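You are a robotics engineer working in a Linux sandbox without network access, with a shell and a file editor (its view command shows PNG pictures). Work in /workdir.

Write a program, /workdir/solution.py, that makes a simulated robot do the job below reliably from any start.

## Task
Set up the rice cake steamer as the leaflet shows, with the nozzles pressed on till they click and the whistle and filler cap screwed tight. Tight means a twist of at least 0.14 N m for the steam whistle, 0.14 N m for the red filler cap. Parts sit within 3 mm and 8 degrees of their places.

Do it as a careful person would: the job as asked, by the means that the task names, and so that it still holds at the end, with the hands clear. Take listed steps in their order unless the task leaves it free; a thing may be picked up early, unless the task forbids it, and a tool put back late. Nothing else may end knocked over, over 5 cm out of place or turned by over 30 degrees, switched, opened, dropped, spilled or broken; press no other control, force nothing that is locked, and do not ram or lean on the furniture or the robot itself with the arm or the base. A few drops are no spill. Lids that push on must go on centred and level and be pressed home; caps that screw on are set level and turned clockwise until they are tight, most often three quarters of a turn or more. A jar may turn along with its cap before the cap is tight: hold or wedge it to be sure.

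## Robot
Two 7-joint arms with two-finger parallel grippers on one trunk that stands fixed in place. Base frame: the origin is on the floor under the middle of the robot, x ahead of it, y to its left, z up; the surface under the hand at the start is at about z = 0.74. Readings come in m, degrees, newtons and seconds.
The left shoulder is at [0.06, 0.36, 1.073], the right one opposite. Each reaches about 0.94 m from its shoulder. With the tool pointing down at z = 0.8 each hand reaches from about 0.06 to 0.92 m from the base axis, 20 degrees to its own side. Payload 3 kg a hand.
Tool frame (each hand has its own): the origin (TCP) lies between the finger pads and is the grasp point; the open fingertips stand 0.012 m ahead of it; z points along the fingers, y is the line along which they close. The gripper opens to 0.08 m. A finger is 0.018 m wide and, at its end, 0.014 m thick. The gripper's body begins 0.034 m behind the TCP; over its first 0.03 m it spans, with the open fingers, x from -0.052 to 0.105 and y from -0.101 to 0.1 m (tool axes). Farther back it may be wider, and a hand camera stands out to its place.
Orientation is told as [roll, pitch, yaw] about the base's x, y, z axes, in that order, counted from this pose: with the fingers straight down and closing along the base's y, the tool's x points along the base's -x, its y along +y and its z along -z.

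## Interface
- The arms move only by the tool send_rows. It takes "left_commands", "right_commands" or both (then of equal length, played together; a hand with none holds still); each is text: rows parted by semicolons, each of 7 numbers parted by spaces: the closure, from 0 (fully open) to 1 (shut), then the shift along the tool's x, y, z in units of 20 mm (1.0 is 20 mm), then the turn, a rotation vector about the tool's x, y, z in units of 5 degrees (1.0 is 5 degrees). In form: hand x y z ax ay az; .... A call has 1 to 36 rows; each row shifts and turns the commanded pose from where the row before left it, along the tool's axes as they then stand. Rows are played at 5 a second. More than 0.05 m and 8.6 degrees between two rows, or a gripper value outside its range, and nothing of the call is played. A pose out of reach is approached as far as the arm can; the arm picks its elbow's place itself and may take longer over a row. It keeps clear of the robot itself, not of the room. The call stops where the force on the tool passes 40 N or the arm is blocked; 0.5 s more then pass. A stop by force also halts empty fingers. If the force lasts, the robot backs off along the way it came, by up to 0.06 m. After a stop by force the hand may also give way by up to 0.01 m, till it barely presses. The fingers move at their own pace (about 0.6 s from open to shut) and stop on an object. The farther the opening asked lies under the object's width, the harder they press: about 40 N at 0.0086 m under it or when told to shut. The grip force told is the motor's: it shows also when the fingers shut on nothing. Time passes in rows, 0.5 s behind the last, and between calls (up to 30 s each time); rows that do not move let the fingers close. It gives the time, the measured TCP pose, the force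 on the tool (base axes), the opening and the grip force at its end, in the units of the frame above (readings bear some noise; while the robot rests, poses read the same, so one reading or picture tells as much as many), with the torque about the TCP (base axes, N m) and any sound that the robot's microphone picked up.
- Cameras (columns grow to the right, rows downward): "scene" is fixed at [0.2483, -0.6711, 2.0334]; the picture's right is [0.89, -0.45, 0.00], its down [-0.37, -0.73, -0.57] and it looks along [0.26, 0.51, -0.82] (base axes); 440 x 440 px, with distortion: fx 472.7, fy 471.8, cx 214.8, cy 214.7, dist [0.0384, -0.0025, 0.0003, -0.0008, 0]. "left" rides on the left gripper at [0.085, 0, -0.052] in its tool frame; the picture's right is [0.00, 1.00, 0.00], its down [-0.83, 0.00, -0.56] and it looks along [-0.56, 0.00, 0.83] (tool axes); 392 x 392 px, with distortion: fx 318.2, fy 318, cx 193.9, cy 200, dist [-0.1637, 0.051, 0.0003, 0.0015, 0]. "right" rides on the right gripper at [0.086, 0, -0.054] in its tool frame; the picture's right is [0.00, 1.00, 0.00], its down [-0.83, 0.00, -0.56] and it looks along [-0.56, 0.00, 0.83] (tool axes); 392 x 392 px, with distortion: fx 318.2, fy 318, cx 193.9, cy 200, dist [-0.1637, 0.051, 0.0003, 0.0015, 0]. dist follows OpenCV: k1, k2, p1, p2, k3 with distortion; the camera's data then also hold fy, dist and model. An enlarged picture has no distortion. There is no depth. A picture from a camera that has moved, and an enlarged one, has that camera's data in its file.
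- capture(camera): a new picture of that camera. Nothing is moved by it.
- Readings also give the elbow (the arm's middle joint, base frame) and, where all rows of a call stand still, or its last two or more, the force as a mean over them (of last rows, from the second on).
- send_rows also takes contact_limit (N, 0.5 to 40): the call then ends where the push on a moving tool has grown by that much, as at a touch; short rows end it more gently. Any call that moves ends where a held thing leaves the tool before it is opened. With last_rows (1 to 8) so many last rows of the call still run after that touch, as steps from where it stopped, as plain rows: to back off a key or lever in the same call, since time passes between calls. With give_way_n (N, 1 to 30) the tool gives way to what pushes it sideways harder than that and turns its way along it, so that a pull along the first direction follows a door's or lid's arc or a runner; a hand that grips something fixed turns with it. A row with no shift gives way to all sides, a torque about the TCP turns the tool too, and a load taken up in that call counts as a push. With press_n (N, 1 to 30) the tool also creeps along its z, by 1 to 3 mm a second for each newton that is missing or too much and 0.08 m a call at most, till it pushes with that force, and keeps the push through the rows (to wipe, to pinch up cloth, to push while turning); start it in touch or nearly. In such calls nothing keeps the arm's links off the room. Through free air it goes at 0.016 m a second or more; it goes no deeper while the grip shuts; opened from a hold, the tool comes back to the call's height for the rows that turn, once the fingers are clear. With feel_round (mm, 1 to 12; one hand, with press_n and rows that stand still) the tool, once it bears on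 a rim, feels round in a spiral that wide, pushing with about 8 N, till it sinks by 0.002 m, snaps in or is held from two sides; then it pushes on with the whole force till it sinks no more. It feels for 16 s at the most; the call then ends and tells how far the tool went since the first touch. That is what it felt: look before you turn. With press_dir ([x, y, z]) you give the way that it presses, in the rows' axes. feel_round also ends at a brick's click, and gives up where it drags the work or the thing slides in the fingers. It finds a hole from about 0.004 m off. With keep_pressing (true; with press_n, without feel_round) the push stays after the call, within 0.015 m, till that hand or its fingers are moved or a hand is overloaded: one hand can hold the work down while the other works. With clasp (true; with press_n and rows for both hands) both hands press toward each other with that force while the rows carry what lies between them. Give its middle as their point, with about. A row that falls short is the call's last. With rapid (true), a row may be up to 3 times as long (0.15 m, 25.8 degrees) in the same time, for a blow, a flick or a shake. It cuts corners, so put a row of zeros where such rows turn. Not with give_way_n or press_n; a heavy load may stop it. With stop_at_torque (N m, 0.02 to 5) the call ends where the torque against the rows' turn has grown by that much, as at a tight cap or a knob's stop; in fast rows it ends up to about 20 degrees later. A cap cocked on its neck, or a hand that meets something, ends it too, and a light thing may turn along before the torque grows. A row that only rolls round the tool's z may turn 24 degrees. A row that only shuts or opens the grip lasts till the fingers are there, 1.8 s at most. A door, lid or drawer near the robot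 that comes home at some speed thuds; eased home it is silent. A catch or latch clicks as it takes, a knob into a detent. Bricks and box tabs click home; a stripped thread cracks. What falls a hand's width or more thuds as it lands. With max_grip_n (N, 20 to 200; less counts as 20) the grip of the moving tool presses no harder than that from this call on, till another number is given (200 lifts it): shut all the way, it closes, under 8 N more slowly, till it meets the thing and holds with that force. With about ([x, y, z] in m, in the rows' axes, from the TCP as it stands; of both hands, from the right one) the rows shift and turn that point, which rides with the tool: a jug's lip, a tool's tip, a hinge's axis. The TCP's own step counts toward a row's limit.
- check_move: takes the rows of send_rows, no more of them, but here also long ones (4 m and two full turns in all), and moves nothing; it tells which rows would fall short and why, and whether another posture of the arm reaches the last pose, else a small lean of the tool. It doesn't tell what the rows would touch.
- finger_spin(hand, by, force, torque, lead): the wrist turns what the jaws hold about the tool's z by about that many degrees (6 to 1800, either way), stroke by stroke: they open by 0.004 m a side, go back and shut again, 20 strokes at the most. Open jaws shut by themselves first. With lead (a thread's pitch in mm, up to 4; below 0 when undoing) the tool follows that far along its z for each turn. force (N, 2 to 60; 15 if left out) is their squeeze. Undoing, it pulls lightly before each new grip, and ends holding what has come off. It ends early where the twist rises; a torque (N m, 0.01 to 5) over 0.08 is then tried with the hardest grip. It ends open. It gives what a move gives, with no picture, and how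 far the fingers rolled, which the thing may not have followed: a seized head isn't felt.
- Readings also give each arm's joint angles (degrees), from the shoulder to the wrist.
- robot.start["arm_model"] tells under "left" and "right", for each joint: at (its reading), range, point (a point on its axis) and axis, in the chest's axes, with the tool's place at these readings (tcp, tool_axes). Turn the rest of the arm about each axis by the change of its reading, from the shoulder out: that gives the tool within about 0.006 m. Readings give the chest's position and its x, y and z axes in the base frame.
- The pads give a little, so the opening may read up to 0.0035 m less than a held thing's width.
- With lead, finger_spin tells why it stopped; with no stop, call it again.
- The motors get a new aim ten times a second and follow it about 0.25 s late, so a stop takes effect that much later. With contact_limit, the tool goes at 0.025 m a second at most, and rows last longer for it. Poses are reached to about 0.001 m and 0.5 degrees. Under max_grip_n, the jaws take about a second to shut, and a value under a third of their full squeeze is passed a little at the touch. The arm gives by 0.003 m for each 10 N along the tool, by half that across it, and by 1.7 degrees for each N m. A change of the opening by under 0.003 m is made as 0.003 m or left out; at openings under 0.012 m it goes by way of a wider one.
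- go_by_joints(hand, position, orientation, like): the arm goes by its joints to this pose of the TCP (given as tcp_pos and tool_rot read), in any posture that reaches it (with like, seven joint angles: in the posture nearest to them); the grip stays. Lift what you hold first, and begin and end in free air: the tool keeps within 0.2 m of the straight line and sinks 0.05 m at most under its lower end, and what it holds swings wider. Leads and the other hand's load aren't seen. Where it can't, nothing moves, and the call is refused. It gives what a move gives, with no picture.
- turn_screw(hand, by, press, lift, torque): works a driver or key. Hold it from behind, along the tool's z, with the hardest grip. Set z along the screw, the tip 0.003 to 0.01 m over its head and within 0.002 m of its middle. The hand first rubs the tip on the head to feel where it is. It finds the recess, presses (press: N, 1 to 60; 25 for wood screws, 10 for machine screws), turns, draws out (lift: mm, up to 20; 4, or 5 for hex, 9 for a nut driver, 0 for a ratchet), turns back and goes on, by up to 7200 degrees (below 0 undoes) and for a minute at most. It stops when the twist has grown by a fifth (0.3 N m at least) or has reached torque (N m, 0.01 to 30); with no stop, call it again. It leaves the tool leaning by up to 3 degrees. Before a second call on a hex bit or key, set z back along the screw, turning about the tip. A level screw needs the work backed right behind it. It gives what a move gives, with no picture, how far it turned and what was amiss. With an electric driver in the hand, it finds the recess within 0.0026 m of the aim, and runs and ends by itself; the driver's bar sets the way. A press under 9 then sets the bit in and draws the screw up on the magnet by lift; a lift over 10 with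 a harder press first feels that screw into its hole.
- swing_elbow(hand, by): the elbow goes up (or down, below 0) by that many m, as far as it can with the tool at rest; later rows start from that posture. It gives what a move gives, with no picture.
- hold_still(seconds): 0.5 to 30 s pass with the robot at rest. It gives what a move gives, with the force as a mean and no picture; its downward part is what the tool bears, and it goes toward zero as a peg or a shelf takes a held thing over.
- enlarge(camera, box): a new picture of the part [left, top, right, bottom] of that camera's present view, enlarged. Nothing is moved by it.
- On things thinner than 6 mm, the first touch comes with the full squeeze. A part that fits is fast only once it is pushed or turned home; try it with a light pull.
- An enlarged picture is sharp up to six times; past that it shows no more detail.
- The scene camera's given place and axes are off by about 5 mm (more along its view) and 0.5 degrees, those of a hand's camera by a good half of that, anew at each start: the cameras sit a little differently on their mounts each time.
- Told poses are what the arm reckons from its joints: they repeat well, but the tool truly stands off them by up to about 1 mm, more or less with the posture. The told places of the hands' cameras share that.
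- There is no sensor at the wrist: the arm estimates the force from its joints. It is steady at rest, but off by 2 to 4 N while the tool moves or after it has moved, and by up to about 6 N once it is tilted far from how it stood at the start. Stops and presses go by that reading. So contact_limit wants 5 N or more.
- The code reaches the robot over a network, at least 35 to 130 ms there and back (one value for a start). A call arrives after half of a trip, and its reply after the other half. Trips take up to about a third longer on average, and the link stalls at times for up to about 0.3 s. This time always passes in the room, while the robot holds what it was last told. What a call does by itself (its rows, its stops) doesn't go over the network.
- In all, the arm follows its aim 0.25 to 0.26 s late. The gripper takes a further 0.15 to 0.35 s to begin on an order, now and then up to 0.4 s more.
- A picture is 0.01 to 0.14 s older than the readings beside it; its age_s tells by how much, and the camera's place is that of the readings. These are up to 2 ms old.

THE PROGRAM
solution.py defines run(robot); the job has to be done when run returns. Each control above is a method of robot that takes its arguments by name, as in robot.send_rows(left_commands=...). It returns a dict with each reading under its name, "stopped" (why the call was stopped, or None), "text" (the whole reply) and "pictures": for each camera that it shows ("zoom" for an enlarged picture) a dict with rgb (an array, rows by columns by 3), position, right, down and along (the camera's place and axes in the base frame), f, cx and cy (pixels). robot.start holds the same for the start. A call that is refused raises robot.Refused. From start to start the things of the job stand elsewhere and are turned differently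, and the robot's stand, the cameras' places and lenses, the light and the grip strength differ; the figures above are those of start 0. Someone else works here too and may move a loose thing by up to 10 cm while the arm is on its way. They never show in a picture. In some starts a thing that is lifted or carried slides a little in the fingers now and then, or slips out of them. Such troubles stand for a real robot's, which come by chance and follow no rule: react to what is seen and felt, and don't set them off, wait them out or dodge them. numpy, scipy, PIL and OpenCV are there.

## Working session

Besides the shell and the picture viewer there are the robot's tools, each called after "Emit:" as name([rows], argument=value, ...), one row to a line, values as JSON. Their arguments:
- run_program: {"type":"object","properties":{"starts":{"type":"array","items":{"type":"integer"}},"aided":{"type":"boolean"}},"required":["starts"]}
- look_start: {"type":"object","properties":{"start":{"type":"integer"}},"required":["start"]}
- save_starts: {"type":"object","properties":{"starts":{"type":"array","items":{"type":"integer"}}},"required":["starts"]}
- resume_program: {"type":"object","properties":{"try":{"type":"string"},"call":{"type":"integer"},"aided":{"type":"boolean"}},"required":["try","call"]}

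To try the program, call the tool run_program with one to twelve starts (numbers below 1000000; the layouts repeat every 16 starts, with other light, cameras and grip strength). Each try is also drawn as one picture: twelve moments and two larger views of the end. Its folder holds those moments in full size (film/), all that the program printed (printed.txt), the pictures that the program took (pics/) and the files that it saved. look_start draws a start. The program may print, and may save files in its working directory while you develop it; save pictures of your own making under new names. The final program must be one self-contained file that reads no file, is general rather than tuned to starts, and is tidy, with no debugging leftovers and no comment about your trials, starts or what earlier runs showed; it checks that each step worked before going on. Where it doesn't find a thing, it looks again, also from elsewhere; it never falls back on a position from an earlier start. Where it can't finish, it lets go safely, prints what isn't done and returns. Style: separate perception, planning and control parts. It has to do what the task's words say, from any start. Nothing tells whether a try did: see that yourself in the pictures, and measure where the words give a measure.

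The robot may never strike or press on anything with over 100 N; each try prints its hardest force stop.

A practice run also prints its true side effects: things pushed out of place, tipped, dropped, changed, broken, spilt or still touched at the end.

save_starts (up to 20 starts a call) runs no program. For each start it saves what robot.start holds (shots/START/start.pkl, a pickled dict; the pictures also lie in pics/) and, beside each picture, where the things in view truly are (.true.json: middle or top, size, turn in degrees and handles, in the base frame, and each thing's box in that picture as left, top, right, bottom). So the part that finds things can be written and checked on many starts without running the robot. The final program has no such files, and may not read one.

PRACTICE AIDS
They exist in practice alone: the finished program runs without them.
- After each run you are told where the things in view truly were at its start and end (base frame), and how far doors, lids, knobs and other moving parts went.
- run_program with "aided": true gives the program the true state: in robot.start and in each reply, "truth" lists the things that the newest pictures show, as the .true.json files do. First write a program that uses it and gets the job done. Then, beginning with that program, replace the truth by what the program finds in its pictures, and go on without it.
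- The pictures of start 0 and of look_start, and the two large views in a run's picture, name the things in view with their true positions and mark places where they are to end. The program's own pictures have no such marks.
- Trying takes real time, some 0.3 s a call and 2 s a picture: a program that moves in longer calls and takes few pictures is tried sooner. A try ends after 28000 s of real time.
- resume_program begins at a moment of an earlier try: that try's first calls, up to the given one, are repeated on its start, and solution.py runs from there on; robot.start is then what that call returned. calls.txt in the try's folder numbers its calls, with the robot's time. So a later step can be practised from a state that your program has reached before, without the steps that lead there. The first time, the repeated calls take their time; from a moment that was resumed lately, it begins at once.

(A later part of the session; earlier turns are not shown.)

View /workdir/tmp/a.png

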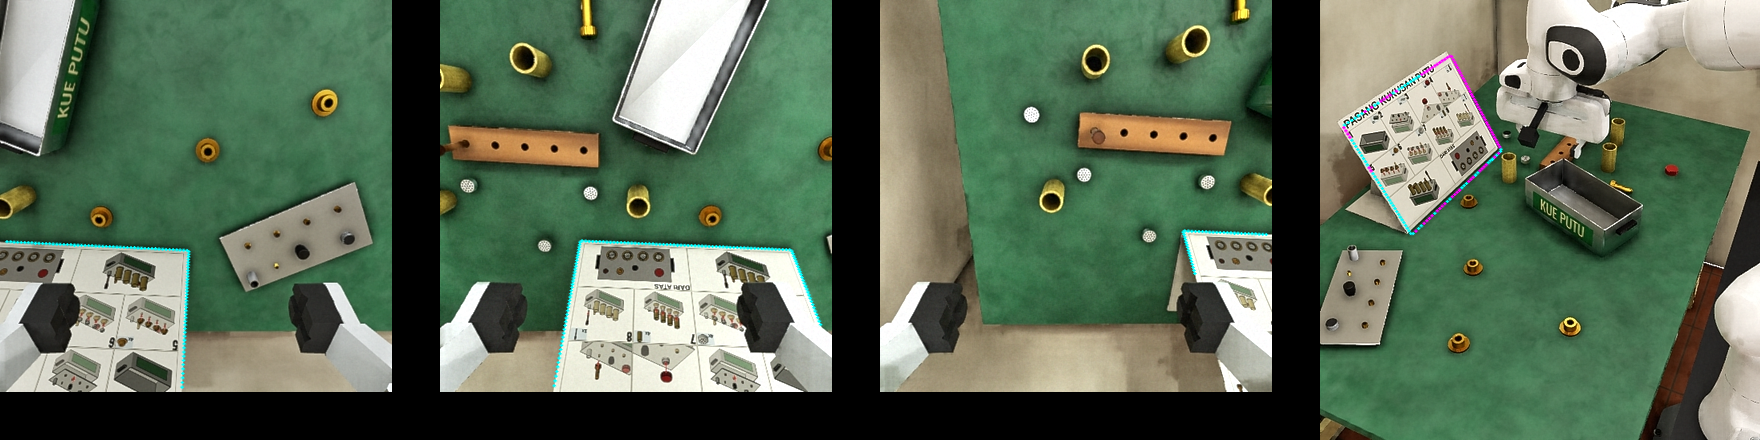

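```bash
cd /workdir; ls; wc -l src/*.py dev/*.py
```

```text
dev
mont.py
pics
runs
shots
solution.py
src
start0
t1.py
t2.py
t3.py
t4.py
t5.py
t6.py
t7.py
tmp
truth.py
   71 src/00_head.py
   92 src/10_shape.py
  170 src/20_view.py
   62 dev/base.py
   31 dev/meas.py
   28 dev/off.py
  454 total
```

```bash
cd /workdir; cat src/00_head.py src/10_shape.py src/20_view.py
```

```text
"""Sets up the rice cake steamer as its leaflet shows.

The order is: lid on the boiler, filler cap, whistle, four nozzles, four strainers, four moulds, pusher.

The file has five parts: models (what the things look like), perception (where they are), planning
(how a hand can take and set them), control (moving the arms) and the job that ties these together.
Poses are 4 x 4 matrices in the base frame, lengths are metres and angles degrees unless noted.
"""
import itertools
from dataclasses import dataclass, field

import cv2
import numpy as np
from scipy.spatial.transform import Rotation

MM = 0.001
X, Y, Z = np.eye(3)


def shift(x=0.0, y=0.0, z=0.0):
    pose = np.eye(4)
    pose[:3, 3] = x, y, z
    return pose


def turn(axis, degrees):
    pose = np.eye(4)
    pose[:3, :3] = Rotation.from_rotvec(np.radians(degrees) * np.asarray(axis, float)).as_matrix()
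    return pose


def inverse(pose):
    return np.linalg.inv(pose)


def transform(pose, points):
    return np.asarray(points) @ pose[:3, :3].T + pose[:3, 3]


def length(vectors):
    return np.linalg.norm(vectors, axis=-1)


def unit(vectors):
    return vectors / np.maximum(length(vectors), 1e-12)[..., None]


def heading(vector):
    return np.degrees(np.arctan2(vector[1], vector[0]))


def angle_between(a, b):
    return np.degrees(np.arccos(np.clip(np.dot(unit(a), unit(b)), -1, 1)))


def wrap(degrees):
    return (degrees + 180) % 360 - 180


def nudged(pose, change):
    """The pose shifted by change[:3] and turned about its own origin by the rotation vector change[3:]."""
    result = pose.copy()
    result[:3, :3] = Rotation.from_rotvec(change[3:]).as_matrix() @ pose[:3, :3]
    result[:3, 3] += change[:3]
    return result


def difference(pose, start):
    """The change that nudges start onto pose."""
    spin = Rotation.from_matrix(pose[:3, :3] @ start[:3, :3].T).as_rotvec()
    return np.r_[pose[:3, 3] - start[:3, 3], spin]
# ======================================================================================================
# Models
# ======================================================================================================

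class Shape:
    """A rigid body made of upright cones and boxes, with the edges that show on it. Given in mm.

    cones: (x, y, z0, z1, r0, r1); boxes: (x0, x1, y0, y1, z0, z1); rings: (x, y, z, r);
    lines: (x0, y0, z0, x1, y1, z1). The outlines of the taller cones count as edges, too.
    """

    def __init__(self, cones=(), boxes=(), rings=(), lines=()):
        self.cones = np.reshape(cones, (-1, 6)) * MM
        self.boxes = np.reshape(boxes, (-1, 3, 2)) * MM
        self.rings = np.reshape(rings, (-1, 4)) * MM
        self.lines = np.reshape(lines, (-1, 2, 3)) * MM
        self.hulls = [np.vstack([circle(x, y, z0, r0, 24), circle(x, y, z1, r1, 24)])
                      for x, y, z0, z1, r0, r1 in self.cones]
        self.hulls += [np.array(list(itertools.product(*box))) for box in self.boxes]
        self.corners = np.vstack(self.hulls)
        self.middle = (self.corners.min(0) + self.corners.max(0)) / 2
        self.radius = length(self.corners - self.middle).max()

    def distance(self, points):
        """A lower bound of the distance to the body; below zero inside it."""
        nearest = np.full(len(points), np.inf)
        if len(self.cones):
            x, y, z0, z1, r0, r1 = self.cones.T
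            z = points[:, 2:]
            slope = (r1 - r0) / (z1 - z0)
            out = np.hypot(points[:, :1] - x, points[:, 1:2] - y) - r0 - slope * (np.clip(z, z0, z1) - z0)
            nearest = np.maximum(out / np.hypot(1, slope), np.maximum(z0 - z, z - z1)).min(1)
        if len(self.boxes):
            out = np.maximum(self.boxes[:, :, 0] - points[:, None], points[:, None] - self.boxes[:, :, 1])
            nearest = np.minimum(nearest, out.max(2).min(1))
        return nearest

    def hides(self, points, eye, margin):
        """Which of the points the body, grown by the margin, hides from the eye."""
        rays = unit(eye - points)
        along = np.einsum('ij,ij->i', self.middle - points, rays)
        reach = self.radius + abs(margin)
        hidden = np.zeros(len(points), bool)
        live = np.flatnonzero(length(points + along[:, None] * rays - self.middle) < reach)
        gone, end = np.maximum(along - reach, MM), np.minimum(along + reach, length(eye - points))
        while len(live):
            gap = self.distance(points[live] + gone[live, None] * rays[live]) - margin
            hidden[live[gap < 0]] = True
            gone[live] += np.maximum(gap, MM + 0.02 * gone[live])
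            live = live[(gap >= 0) & (gone[live] < end[live])]
        return hidden

    def edges(self, eye, spacing):
        """Points on the edges that the eye can see, and the edges' directions there."""
        points, directions = [], []
        for x, y, z, r in self.rings:
            ring = circle(x, y, z, r, max(10, int(2 * np.pi * r / spacing)))
            points.append(ring)
            directions.append(np.cross(Z, ring - (x, y, z)) / r)
        lines = list(self.lines)
        for x, y, z0, z1, r0, r1 in self.cones[self.cones[:, 3] - self.cones[:, 2] > 5 * MM]:
            aside = eye[:2] - (x, y)
            cosine = (r0 + (r1 - r0) * (eye[2] - z0) / (z1 - z0)) / max(length(aside), 1e-9)
            for side in (-1, 1) if abs(cosine) < 0.7 else ():
                angle = np.arctan2(aside[1], aside[0]) + side * np.arccos(cosine)
                out = np.array([np.cos(angle), np.sin(angle), 0])
                lines.append((out * r0 + (x, y, z0), out * r1 + (x, y, z1)))
        for start, end in lines:
            seen = length(np.cross(end - start, unit(eye - start)))
            count = int(np.clip(seen / spacing, 1, 60))
            points.append(start + (np.arange(count)[:, None] + 0.5) / count * (end - start))
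            directions.append(np.tile(unit(end - start), (count, 1)))
        points, directions = np.vstack(points), np.vstack(directions)
        seen = ~self.hides(points, eye, -0.15 * MM)
        return points[seen], directions[seen]


def circle(x, y, z, radius, count):
    angles = np.arange(count) * 2 * np.pi / count
    return np.c_[x + radius * np.cos(angles), y + radius * np.sin(angles), np.full(count, z)]


def lathe(profile, x=0.0, y=0.0):
    """The cones of a turned profile of (radius, height) pairs."""
    return [(x, y, z0, z1, r0, r1) for (r0, z0), (r1, z1) in zip(profile, profile[1:]) if z1 > z0]


def rectangle(half_x, half_y, z, corner=0.0):
    """The four sides of a level rectangle, leaving out its corners."""
    x, y = half_x - corner, half_y - corner
    return [line for s in (-1, 1) for line in ((-x, s * half_y, z, x, s * half_y, z),
                                               (s * half_x, -y, z, s * half_x, y, z))]
# ======================================================================================================
# Perception
# ======================================================================================================

class View:
    """An undistorted picture, the pose of its camera, and the bodies that ride in front of that camera."""

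    def __init__(self, picture, camera, blockers=()):
        self.rgb = np.ascontiguousarray(picture['rgb'], np.uint8)
        self.focal = picture['f']
        self.centre = np.array([picture['cx'], picture['cy']]) - 0.5
        self.size = np.array(self.rgb.shape[1::-1])
        self.camera = camera
        self.eye = camera[:3, 3]
        self.blockers = list(blockers)
        smooth = cv2.GaussianBlur(self.rgb.astype(np.float32) / 255, (0, 0), 0.8)
        self.lab = cv2.cvtColor(smooth, cv2.COLOR_RGB2Lab)

    def project(self, points):
        local = (points - self.eye) @ self.camera[:3, :3]
        return self.centre + self.focal * local[..., :2] / np.maximum(local[..., 2:], 0.005)

    def ray(self, pixels):
        pixels = np.asarray(pixels, float)
        local = np.concatenate([(pixels - self.centre) / self.focal, np.ones_like(pixels[..., :1])], -1)
        return unit(local @ self.camera[:3, :3].T)

    def at_height(self, pixels, z):
        rays = self.ray(pixels)
        return self.eye + rays * (z - self.eye[2]) / np.minimum(rays[..., 2:], -1e-3)

    def inside(self, pixels, border=0):
        return np.all((pixels >= border) & (pixels <= self.size - 1 - border), -1)

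    def pixel_size(self, points):
        return np.maximum((points - self.eye) @ self.camera[:3, 2], 0.02) / self.focal

    def shows(self, points, others=(), border=4):
        """Which of the points lie in the picture with none of the (shape, pose) bodies before them."""
        shown = self.inside(self.project(points), border)
        for shape, pose in [*self.blockers, *others]:
            back = inverse(pose)
            shown[shown] = ~shape.hides(transform(back, points[shown]), transform(back, self.eye), 0.8 * MM)
        return shown

    def outline(self, shape, pose):
        mask = np.zeros(self.rgb.shape[:2], np.uint8)
        for hull in shape.hulls:
            pixels = np.clip(self.project(transform(pose, hull)), -3000, 3000)
            cv2.fillConvexPoly(mask, cv2.convexHull(np.int32(pixels * 8)), 1, shift=3)
        return mask > 0


def sample(image, pixels):
    """The image's values at an array (rows, columns, 2) of pixel places."""
    return cv2.remap(image, pixels.astype(np.float32), None, cv2.INTER_LINEAR, borderMode=cv2.BORDER_REPLICATE)


class Trace:
    """The edges of a body that one view should show, and the search for them in that view."""
    LEAST_CONTRAST = 1.2

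    def __init__(self, shape, pose, view, others):
        self.view = view
        self.pixel = float(view.pixel_size(transform(pose, shape.middle)))
        spacing = max(3 * self.pixel, MM, shape.radius / 70)
        points, directions = shape.edges(transform(inverse(pose), view.eye), spacing)
        shown = view.shows(transform(pose, points), others)
        self.points, self.directions = points[shown], directions[shown]

    def pixels(self, pose):
        return self.view.project(transform(pose, self.points))

    def normals(self, pose):
        ahead = self.view.project(transform(pose, self.points + 0.1 * MM * self.directions))
        return unit(ahead - self.pixels(pose))[:, ::-1] * (-1, 1)

    def contrast(self, pose, width):
        """The colour's rate of change across each edge point, at offsets of up to width pixels."""
        normals = self.normals(pose)
        offsets = np.arange(-np.ceil(width) - 1, np.ceil(width) + 1.1, 0.5)
        places = self.pixels(pose)[:, None] + offsets[:, None] * normals[:, None]
        along = (normals[:, ::-1] * (-1, 1))[:, None]
        colours = sum(sample(self.view.lab, places + k * along) for k in (-1.2, 0, 1.2)) / 3
        return offsets[1:-1], length(colours[:, 2:] - colours[:, :-2])

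    def shift_scores(self, pose, shifts, blur):
        """How well the edges match the picture after each of the shifts."""
        normals, pixels = self.normals(pose), self.pixels(pose)
        moved = self.view.project(transform(pose, self.points) + shifts[:, None])
        across = np.einsum('sij,ij->si', moved - pixels, normals)
        offsets, contrast = self.contrast(pose, np.abs(across).max() + 1)
        spread = max(2 * blur / self.pixel, 1.0)
        peaks = np.where(local_peaks(contrast), np.tanh((contrast / 4) ** 2), 0).astype(np.float32)
        score = cv2.dilate(peaks, np.ones((1, 2 * int(spread / 2) + 1), np.uint8))
        score = cv2.GaussianBlur(score, (2 * int(2 * spread) + 1, 1), spread / 2)
        index = np.clip(np.rint((across - offsets[0]) * 2).astype(int), 0, len(offsets) - 1)
        return score[np.arange(len(pixels)), index].sum(1)

    def matches(self, pose, slack):
        """For each edge point the offset (pixels) of the likeliest edge near it, and that edge's contrast."""
        width = max(slack / self.pixel, 1.5)
        offsets, contrast = self.contrast(pose, width + 0.5)
        liking = np.where(local_peaks(contrast) & (contrast > self.LEAST_CONTRAST), contrast, 0)
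        best = (liking * np.exp(-(offsets / width) ** 2)).argmax(1).clip(1, len(offsets) - 2)
        rows = np.arange(len(best))
        before, peak, after = (contrast[rows, best + k] for k in (-1, 0, 1))
        fine = np.clip(0.25 * (after - before) / np.maximum(2 * peak - before - after, 1e-6), -0.25, 0.25)
        return offsets[best] + fine, liking[rows, best]


def local_peaks(values):
    peaks = np.zeros(values.shape, bool)
    peaks[:, 1:-1] = (values[:, 1:-1] >= values[:, :-2]) & (values[:, 1:-1] > values[:, 2:])
    return peaks


@dataclass
class Fit:
    pose: np.ndarray
    support: float = 0.0    # the share of the expected edge points that the pictures show
    count: int = 0          # the number of expected edge points


def freedom(shifts=(0, 0, 0), turns=(0, 0, 0), axes=np.eye(3)):
    """How far a pose may be off along (mm) and about (degrees) the axes: one column for each way."""
    both = np.kron(np.eye(2), axes) * np.r_[np.multiply(shifts, MM), np.radians(turns)]
    return both[:, length(both.T) > 0]


def fit_edges(shape, guess, views, ways, search=0.0, others=(), slack=1.5 * MM):
    """Moves the body from the guess, within the ways that it is free in, until its edges lie on the pictures'.

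    With search, it first tries all shifts up to that size along the first two ways.
    """
    def traced(pose):
        return [t for t in (Trace(shape, pose, view, others) for view in views) if len(t.points) > 3]

    def posed(amounts):
        return nudged(guess @ shift(*shape.middle), ways @ amounts) @ shift(*-shape.middle)

    amounts = np.zeros(ways.shape[1])
    traces = traced(guess)
    if search and traces:
        steps = np.linspace(-search, search, 2 * int(np.clip(search / (0.5 * MM), 3, 15)) + 1)
        grid = np.array(list(itertools.product(steps, steps))) / length(ways.T[:2])
        scores = sum(t.shift_scores(guess, grid @ ways[:3, :2].T, steps[1] - steps[0]) for t in traces)
        amounts[:2] = grid[scores.argmax()]
        traces = traced(posed(amounts))
    if not traces:
        return Fit(guess)
    for width in slack * np.array([1, 1, 0.7, 0.5, 0.35, 0.3]):
        pose = posed(amounts)
        tried = [posed(amounts + 1e-3 * step) for step in np.eye(len(amounts))]
        normal, pull = np.eye(len(amounts)), -amounts
        for trace in traces:
            offsets, contrast = trace.matches(pose, width)
            pixels, normals = trace.pixels(pose), trace.normals(pose)
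            slopes = np.array([np.einsum('ij,ij->i', trace.pixels(p) - pixels, normals) for p in tried]).T * 1e3
            tolerance = max(0.5 * width / trace.pixel, 0.7)
            noise = max(0.3 * MM / trace.pixel, 1.0)
            weights = np.tanh((contrast / 4) ** 2) / (1 + (offsets / tolerance) ** 2) / noise ** 2
            normal = normal + slopes.T @ (weights[:, None] * slopes)
            pull = pull + slopes.T @ (weights * offsets)
        amounts = amounts + np.linalg.solve(normal, pull)
    pose, hits = posed(amounts), []
    for trace in traces:
        offsets, contrast = trace.matches(pose, 0.5 * MM)
        hits.extend((contrast > 0) & (np.abs(offsets) < max(0.45 * MM / trace.pixel, 1.0)))
    return Fit(pose, float(np.mean(hits)), len(hits))
```

```bash
cd /workdir; cat dev/base.py dev/off.py dev/meas.py; cat t4.py; cat truth.py; cat mont.py
```

```text
"""Small helper layer for experiments only."""
import numpy as np, pickle, time, cv2
from scipy.spatial.transform import Rotation as Ro, Slerp
np.set_printoptions(precision=4,suppress=True,linewidth=160)
R0=np.diag([-1.,1,-1])
def rot(axis,deg): 
    a=np.array(axis,float); return Ro.from_rotvec(a/np.linalg.norm(a)*np.radians(deg)).as_matrix()
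def down(yaw=0,pitch=0,roll=0): return Ro.from_euler('xyz',[roll,pitch,yaw],degrees=True).as_matrix()@R0
class Bot:
    def __init__(s,robot):
        s.r=robot; s.st=dict(robot.start); s.grip={h:(0. if s.st[h+'_gripper_force']<5 else 1.) for h in('left','right')}; s.n=0; s.truth=robot.start.get('truth')
        for h in s.grip:
            if s.grip[h]==0: s.grip[h]=float(np.clip(1-s.st[h+'_gripper_width']/.08,0,1))
    def upd(s,r):
        s.st.update({k:v for k,v in r.items() if k!='pictures'}); s.last=r
        if r.get('truth'): s.truth=r['truth']
        return r
    def pose(s,h): 
        r=s.st[h+'_tool_rot']; return np.array(s.st[h+'_tcp_pos']), down(r[2],r[1],r[0])
    def show(s,h,tag=''):
        r=s.last
        extra=[l for l in r['text'].split('\n') if not l.startswith(('time','left_','right_','chest','left joints','right joints'))]
        print(tag,'t',s.st['time'],s.st[h+'_tcp_pos'],s.st[h+'_tool_rot'],'F',s.st[h+'_wrist_force'],'M',s.st[h+'_moment'],'w',s.st[h+'_gripper_width'],s.st[h+'_gripper_force'],r['stopped'],extra)
    def rows(s,h,targets,step=.04,ang=8):
        p,R=s.pose(h); rows=[]
        for tp,tR in targets:
            tR=R if tR is None else tR; tp=np.array(tp,float)
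            rv=Ro.from_matrix(R.T@tR).as_rotvec()
            n=int(max(1,np.ceil(np.linalg.norm(tp-p)/step),np.ceil(np.degrees(np.linalg.norm(rv))/ang)))
            d=(tp-p)/n; dR=Ro.from_rotvec(rv/n).as_matrix()
            for i in range(n):
                rows.append([s.grip[h],*(R.T@d/.02),*(np.degrees(rv/n)/5)]); R=R@dR
            p=tp
        return rows
    def send(s,h,rows,**kw):
        for i in range(0,len(rows),36):
            r=s.upd(s.r.send_rows(**{h+'_commands':';'.join(' '.join('%.5f'%v for v in x) for x in rows[i:i+36])},**kw))
            if r['stopped']: break
        return r
    def go(s,h,p,R=None,step=.04,ang=8,**kw): return s.send(h,s.rows(h,[(p,R)],step,ang),**kw)
    def by(s,h,d,**kw): return s.go(h,s.pose(h)[0]+d,**kw)
    def jaws(s,h,w,**kw):
        s.grip[h]=1-w/.08; return s.send(h,[[s.grip[h],0,0,0,0,0,0]],**kw)
    def campose(s,h):
        p,R=s.pose(h); return p+R@[.0862,0,-.0543], R@np.array([[0,1,0],[-.8267,0,-.5626],[-.5626,0,.8267]]).T
    def aim(s,h,P,dist,R):
        """tool position that puts P on the camera axis"""
        return np.array(P)-R@(np.array([-.5626,0,.8267])*dist+[.0862,0,-.0543])
    def shot(s,h,P=None,size=None,tag='',box=None):
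        if box is None:
            if P is None: box=[0,0,392,392]
            else:
                c,C=s.campose(h); q=C.T@(np.array(P)-c); u,v=193.9+318.2*q[0]/q[2],200+318*q[1]/q[2]
                k=float(np.clip(318*size/2/q[2],33,196)); u=float(np.clip(u,k,392-k)); v=float(np.clip(v,k,392-k)); box=[u-k,v-k,u+k,v+k]
        r=s.r.enlarge(camera=h,box=box); z=dict(r['pictures']['zoom']); z.update(hand=h,box=box,tag=tag,truth=r.get('truth'),state={k:v for k,v in s.st.items() if k not in('text','truth','pictures')})
        if r.get('truth'): s.truth=r['truth']
        if h!='scene': z['tcp']=s.pose(h)
        s.n+=1; pickle.dump(z,open('z%03d_%s.pkl'%(s.n,tag),'wb')); cv2.imwrite('z%03d_%s.png'%(s.n,tag),z['rgb'][:,:,::-1]); return z
    def find(s,name,near=None,T=None):
        c=[t for t in (T or s.truth) if name in t['name']]
        if near is not None: c.sort(key=lambda t:np.linalg.norm(np.array(t['centre'][:2])-near[:2]))
        return c[0] if c else None
"""Offline helpers: load the sources into one namespace, load recorded pictures, draw fits."""
import glob, pickle, sys, time, json
sys.path.insert(0,'/workdir')
from mont import mont
import types
_m=types.ModuleType('sol'); sys.modules['sol']=_m
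for _f in sorted(glob.glob('/workdir/src/*.py')): exec(compile(open(_f).read(),_f,'exec'),_m.__dict__)
globals().update({k:v for k,v in _m.__dict__.items() if not k.startswith('__')}); sol=_m
np.set_printoptions(precision=3,suppress=True,linewidth=170)
NOM=np.eye(4); NOM[:3,3]=[.0862,0,-.0543]; _a=np.radians(34.23); NOM[:3,:3]=np.array([[0,1,0],[-np.cos(_a),0,-np.sin(_a)],[-np.sin(_a),0,np.cos(_a)]]).T
def load(pattern):
    out=[]
    for f in sorted(glob.glob(pattern)):
        z=pickle.load(open(f,'rb')); z['file']=f
        if 'tcp' in z and 'tool' not in z:
            T=np.eye(4); T[:3,3],T[:3,:3]=z['tcp']; z['tool']=T
        out.append(z)
    return out
def draw(view,items,scale=2,others=(),gamma=1,text=''):
    im=cv2.resize(np.uint8(255*(view.rgb[:,:,::-1]/255.)**gamma),None,fx=scale,fy=scale,interpolation=cv2.INTER_CUBIC)
    for shape,pose in items:
        t=Trace(shape,pose,view,others)
        if len(t.points)<4: continue
        o,c=t.matches(pose,.0005)
        for p,ok in zip(t.pixels(pose),(c>0)&(abs(o)<max(.00045/t.pixel,1))):
            cv2.circle(im,tuple(int(v) for v in np.rint(((p+.5)*scale-.5)*8)),8,(255,255,0) if ok else (255,0,255),-1,cv2.LINE_AA,3)
    if text: cv2.putText(im,text,(3,14),0,.45,(255,255,255),1,cv2.LINE_AA)
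    return im
from off import *
MO=pickle.load(open('/workdir/tmp/mounts2.pkl','rb'))
def fingers(w):
    o=w*500; B=[]
    for y0,y1,z0,z1,x in((-2,14.5,-6,12.5,9),(7,21,-14,-5,10),(10,27,-40,-13,11)): B+=[(-x,x,o+y0,o+y1,z0,z1),(-x,x,-o-y1,-o-y0,z0,z1)]
    return Shape(boxes=B)
def V(z,s=0): return View(z,z['tool']@MO[s,z['hand']],[(fingers(z['state'][z['hand']+'_gripper_width']),z['tool'])])
def lin(shape,obs,sel,dirs,slack):
    A=[];b=[];n=0
    for v,pose in obs:
        t=Trace(shape,pose,v,()); m=sel(t.points,t.directions)
        if m.sum()<2: continue
        t.points,t.directions=t.points[m],t.directions[m]; o,c=t.matches(pose,slack); n+=len(o)
        J=np.array([np.einsum('ij,ij->i',v.project(transform(pose,t.points+d*1e-5))-t.pixels(pose),t.normals(pose))*100 for d in dirs(t.points)]).T
        A.append(J[c>0]); b.append(o[c>0])
    if not A: return None
    A=np.vstack(A); b=np.concatenate(b); w=np.ones(len(b))
    for i in range(20):
        x=np.linalg.solve(A.T@(w[:,None]*A)+np.eye(A.shape[1])*.5,A.T@(w*b)); w=1/(1+((b-A@x)/.5)**2)
    return x,np.sum(abs(b-A@x)<1)/n
def report(shape,obs,slack=.001,xy=False):
    for x,y,z,r in shape.rings:
        q=lin(shape,obs,lambda p,d:(abs(p[:,2]-z)<1e-7)&(abs(np.hypot(p[:,0]-x,p[:,1]-y)-r)<1e-7),lambda p:[Z,unit(p-(x,y,z))]+([X,Y] if xy else []),slack)
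        if q: print('  ring',np.array([x,y,z,r])/MM,'-> z,r,(x,y)',np.round(np.array([z,r,x,y][:len(q[0])])/MM+q[0],2),'%.2f'%q[1])
    for x,y,z0,z1,r0,r1 in shape.cones:
        q=lin(shape,obs,lambda p,d:(p[:,2]>z0)&(p[:,2]<z1)&(abs(d[:,2])>.5)&(np.hypot(p[:,0]-x,p[:,1]-y)<max(r0,r1)+1e-6),lambda p:[unit((p-(x,y,0))*(1,1,0))]+([X,Y] if xy else []),slack)
        if q: print('  wall',np.array([x,y,z0,z1,r0,r1])/MM,'dr,(dx,dy)',np.round(q[0],2),'%.2f'%q[1])
    for a,b in shape.lines:
        u=unit(b-a); ds=[e for e in np.eye(3) if abs(e@u)<.5]
        q=lin(shape,obs,lambda p,d:length(np.cross(p-a,u))<1e-7,lambda p:ds,slack)
        if q: print('  line',a/MM,b/MM,'d',np.round(q[0],2),'%.2f'%q[1])
exec(open('t3.py').read().split('ims=[]')[0])
def pads(w,g):
    y1,z2,z3,z4,y5,y1b=g; L=[]
    for s in(-1,1):
        o=w*500
        L+=[(8.75,s*(o+y1),-5,8.75,s*(o+y1b),9),(-8.75,s*(o+1),z3,-8.75,s*(o+6.5),z3),(8.75,s*(o+1),z4,8.75,s*(o+7.5),z4),(8,s*(o+y5),-5.6,-8,s*(o+y5),-5.6),(8.75,s*(o+1),z2,8.75,s*(o+6.5),z2)]
    return Shape(boxes=[(-.1,.1,-.1,.1,-.1,.1)],lines=L)
def fcal(F,h,g):
    sh=pads(F[0]['state'][h+'_gripper_width'],g); V=[View(z,NOM) for z in F[:2]]; d=unit(-NOM[:3,3]); ax=np.array([Y,np.cross(d,Y),d]).T
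    f=max((fit_edges(sh,shift(*(d*k*MM)),V,freedom((4,4,2),(.3,.3,.3),ax),search=.011) for k in range(-9,10,2)),key=lambda f:f.support*f.count)
    return fit_edges(sh,f.pose,V,freedom((4,4,4),(1,1,1),ax),slack=.0007)
mounts=pickle.load(open('tmp/mounts.pkl','rb')); g=np.array([9.42,-5.05,-5.2,9.9,8.,9.42])
keys=list(mounts); ims=[]; data={}
for k in keys:
    s,h=k; name='nozzle' if h=='left' else 'strainer'
    F=[z for z in load(f'runs/007_start{s}/z*_fing.pkl') if z['hand']==h]
    f=fcal(F,h,g)
    M=inverse(f.pose)@NOM; print(k,'%.2f'%f.support,difference(M,NOM)*[1e3,1e3,1e3,57,57,57]); mounts[k]=M
    Zs=load(f'runs/007_start{s}/z*_cal_{name}.pkl')
    v=View(Zs[1],Zs[1]['tool']@NOM); c=v.at_height([196,196],.758)
    P=min((np.array(t['centre']) for t in Zs[1]['truth'] if name in t['name']),key=lambda p:length(p-c)); P[2]=.759 if name=='nozzle' else .757
    sh=Shape(cones=[(0,0,-1,0,11,11)],rings=[(0,0,0,11.5)] if name=='strainer' else [(0,0,0,11.7),(0,0,0,7.2)]); obs=[]
    for z in Zs:
        v=View(z,z['tool']@NOM); ax=v.camera[:3,:3]
        f=fit_edges(sh,shift(*P),[v],freedom((20,20,10),axes=ax),search=.012); f=fit_edges(sh,f.pose,[v],freedom((20,20,10),axes=ax)); obs.append(v.project(f.pose[:3,3]))
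    data[k]=(F,Zs,obs,P)
x=np.r_[g,np.concatenate([np.r_[difference(mounts[k],NOM)*[1e3,1e3,1e3,57.3,57.3,57.3],0,0,0] for k in keys])]
def mnt(x,i): a=x[6+9*i:]; return nudged(NOM,np.r_[a[:3]*MM,np.radians(a[3:6])])
def proj(z,M,Q): q=transform(inverse(M),Q); return np.array([z['cx'],z['cy']])-.5+z['f']*q[...,:2]/q[...,2:], q[...,2]/z['f']/MM
for it in range(3):
    E=[]
    for i,k in enumerate(keys):
        for z in data[k][0]:
            w=z['state'][k[1]+'_gripper_width']; sh=pads(w,x[:6]); v=View(z,mnt(x,i))
            for j,l in enumerate(sh.lines):
                t=Trace(Shape(boxes=[(-.1,.1,-.1,.1,-.1,.1)],lines=l/MM),np.eye(4),v,())
                if len(t.points)<3: continue
                o,c=t.matches(np.eye(4),.001 if it==0 else .0005); px=(t.pixels(np.eye(4))+o[:,None]*t.normals(np.eye(4)))[c>0]
                if len(px)>2: E.append((i,z,w,j,px))
            if it==2 and z in(data[k][0][0],) if False else it==2 and z['file']==data[k][0][0]['file']: ims.append(draw(v,[(sh,np.eye(4))],1,gamma=.7))
    def res(x,full=False):
        r=[];r2=[];Ms=[mnt(x,i) for i in range(len(keys))]; cache={}
        for i,z,w,j,px in E:
            if w not in cache: cache[w]=pads(w,x[:6]).lines
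            (a,b),sc=proj(z,Ms[i],cache[w][j]); n=unit(b-a)[::-1]*(-1,1); r.append((px-a)@n*sc[0])
        pri=[]
        for i,k in enumerate(keys):
            F,Zs,obs,P=data[k]; a=x[6+9*i:]
            for z,o in zip(Zs,obs):
                p,sc=proj(z,z['tool']@Ms[i],P+a[6:9]*MM); r2.append((p-o)*sc)
            pri+=[*(a[:3]/4),*(a[3:6]/.4),a[8]/.7]
        if full: return np.concatenate(r),np.array(r2)
        return np.r_[np.concatenate(r)/.2,np.ravel(r2)/.25,pri]
    x=least_squares(res,x,loss='soft_l1',max_nfev=12).x; a,b=res(x,True); print(x[:6],np.median(abs(a)),b.std())
for i,k in enumerate(keys):
    F=data[k][0]; M=NOM; 
    f=fcal(F,k[1],x[:6])
    M=inverse(f.pose)@NOM; mounts[k]=mnt(x,i)
    print(k,x[6+9*i:15+9*i],'rms %.2f'%b[8*i:8*i+8].std(),'fingers only err at tcp',difference(M@inverse(mounts[k]),np.eye(4))*[1e3,1e3,1e3,57,57,57],[z['state'][k[1]+'_gripper_width'] for z in F[::2]])
print(np.round(b[48:56].T,2)); pickle.dump(mounts,open('tmp/mounts2.pkl','wb'))
mont(ims,'tmp/a.png',4,1)
import json, pickle, numpy as np
def truth(s):
    out=[]
    for c in ('scene','left','right'):
        for t in json.load(open(f'shots/{s}/pics/000_{c}.true.json'))['things']:
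            if not any(o['name']==t['name'] and o['centre']==t['centre'] for o in out): out.append(t)
    return out
if __name__=='__main__':
    for s in range(16):
        T=truth(s); d=pickle.load(open(f'shots/{s}/start.pkl','rb'))
        print('--',s,'scene',d['pictures']['scene']['position'],d['pictures']['scene']['f'],'hand f',d['pictures']['left']['f'],d['pictures']['left']['rgb'].shape[0],'chest',d['chest position'],'L',d['left_tcp_pos'],'R',d['right_tcp_pos'])
        names=sorted(set(t['name'] for t in T))
        print('   '+'; '.join(n.split()[-1]+':'+' '.join('(%.2f,%.2f'%tuple(t['centre'][:2])+(',%d'%t['yaw'] if n.split()[-1] in('boiler','lid','whistle') else '')+(',t%d'%t['tilt'] if t['tilt'] else '')+')' for t in T if t['name']==n) for n in names), 'z', min(t['foot_top_z'][0] for t in T if 'whistle' not in t['name']))
    print({(t['name'],tuple(t['size'])) for s in range(16) for t in truth(s)})
import sys, cv2, numpy as np
def mont(files, out, cols=3, scale=1.0):
    ims=[cv2.imread(f) if isinstance(f,str) else f for f in files]
    h=max(i.shape[0] for i in ims); w=max(i.shape[1] for i in ims)
    rows=(len(ims)+cols-1)//cols
    M=np.zeros((rows*h,cols*w,3),np.uint8)
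    for k,i in enumerate(ims):
        i=i.copy()
        if isinstance(files[k],str):
            cv2.putText(i,'/'.join(files[k].split('/')[-3:]).replace('/pics',''),(2,12),0,0.4,(255,0,255),1)
        M[(k//cols)*h:(k//cols)*h+i.shape[0],(k%cols)*w:(k%cols)*w+i.shape[1]]=i
    if scale!=1: M=cv2.resize(M,None,fx=scale,fy=scale,interpolation=cv2.INTER_CUBIC if scale>1 else cv2.INTER_AREA)
    cv2.imwrite(out,M)
if __name__=='__main__':
    mont(sys.argv[4:],sys.argv[1],int(sys.argv[2]),float(sys.argv[3]))
```

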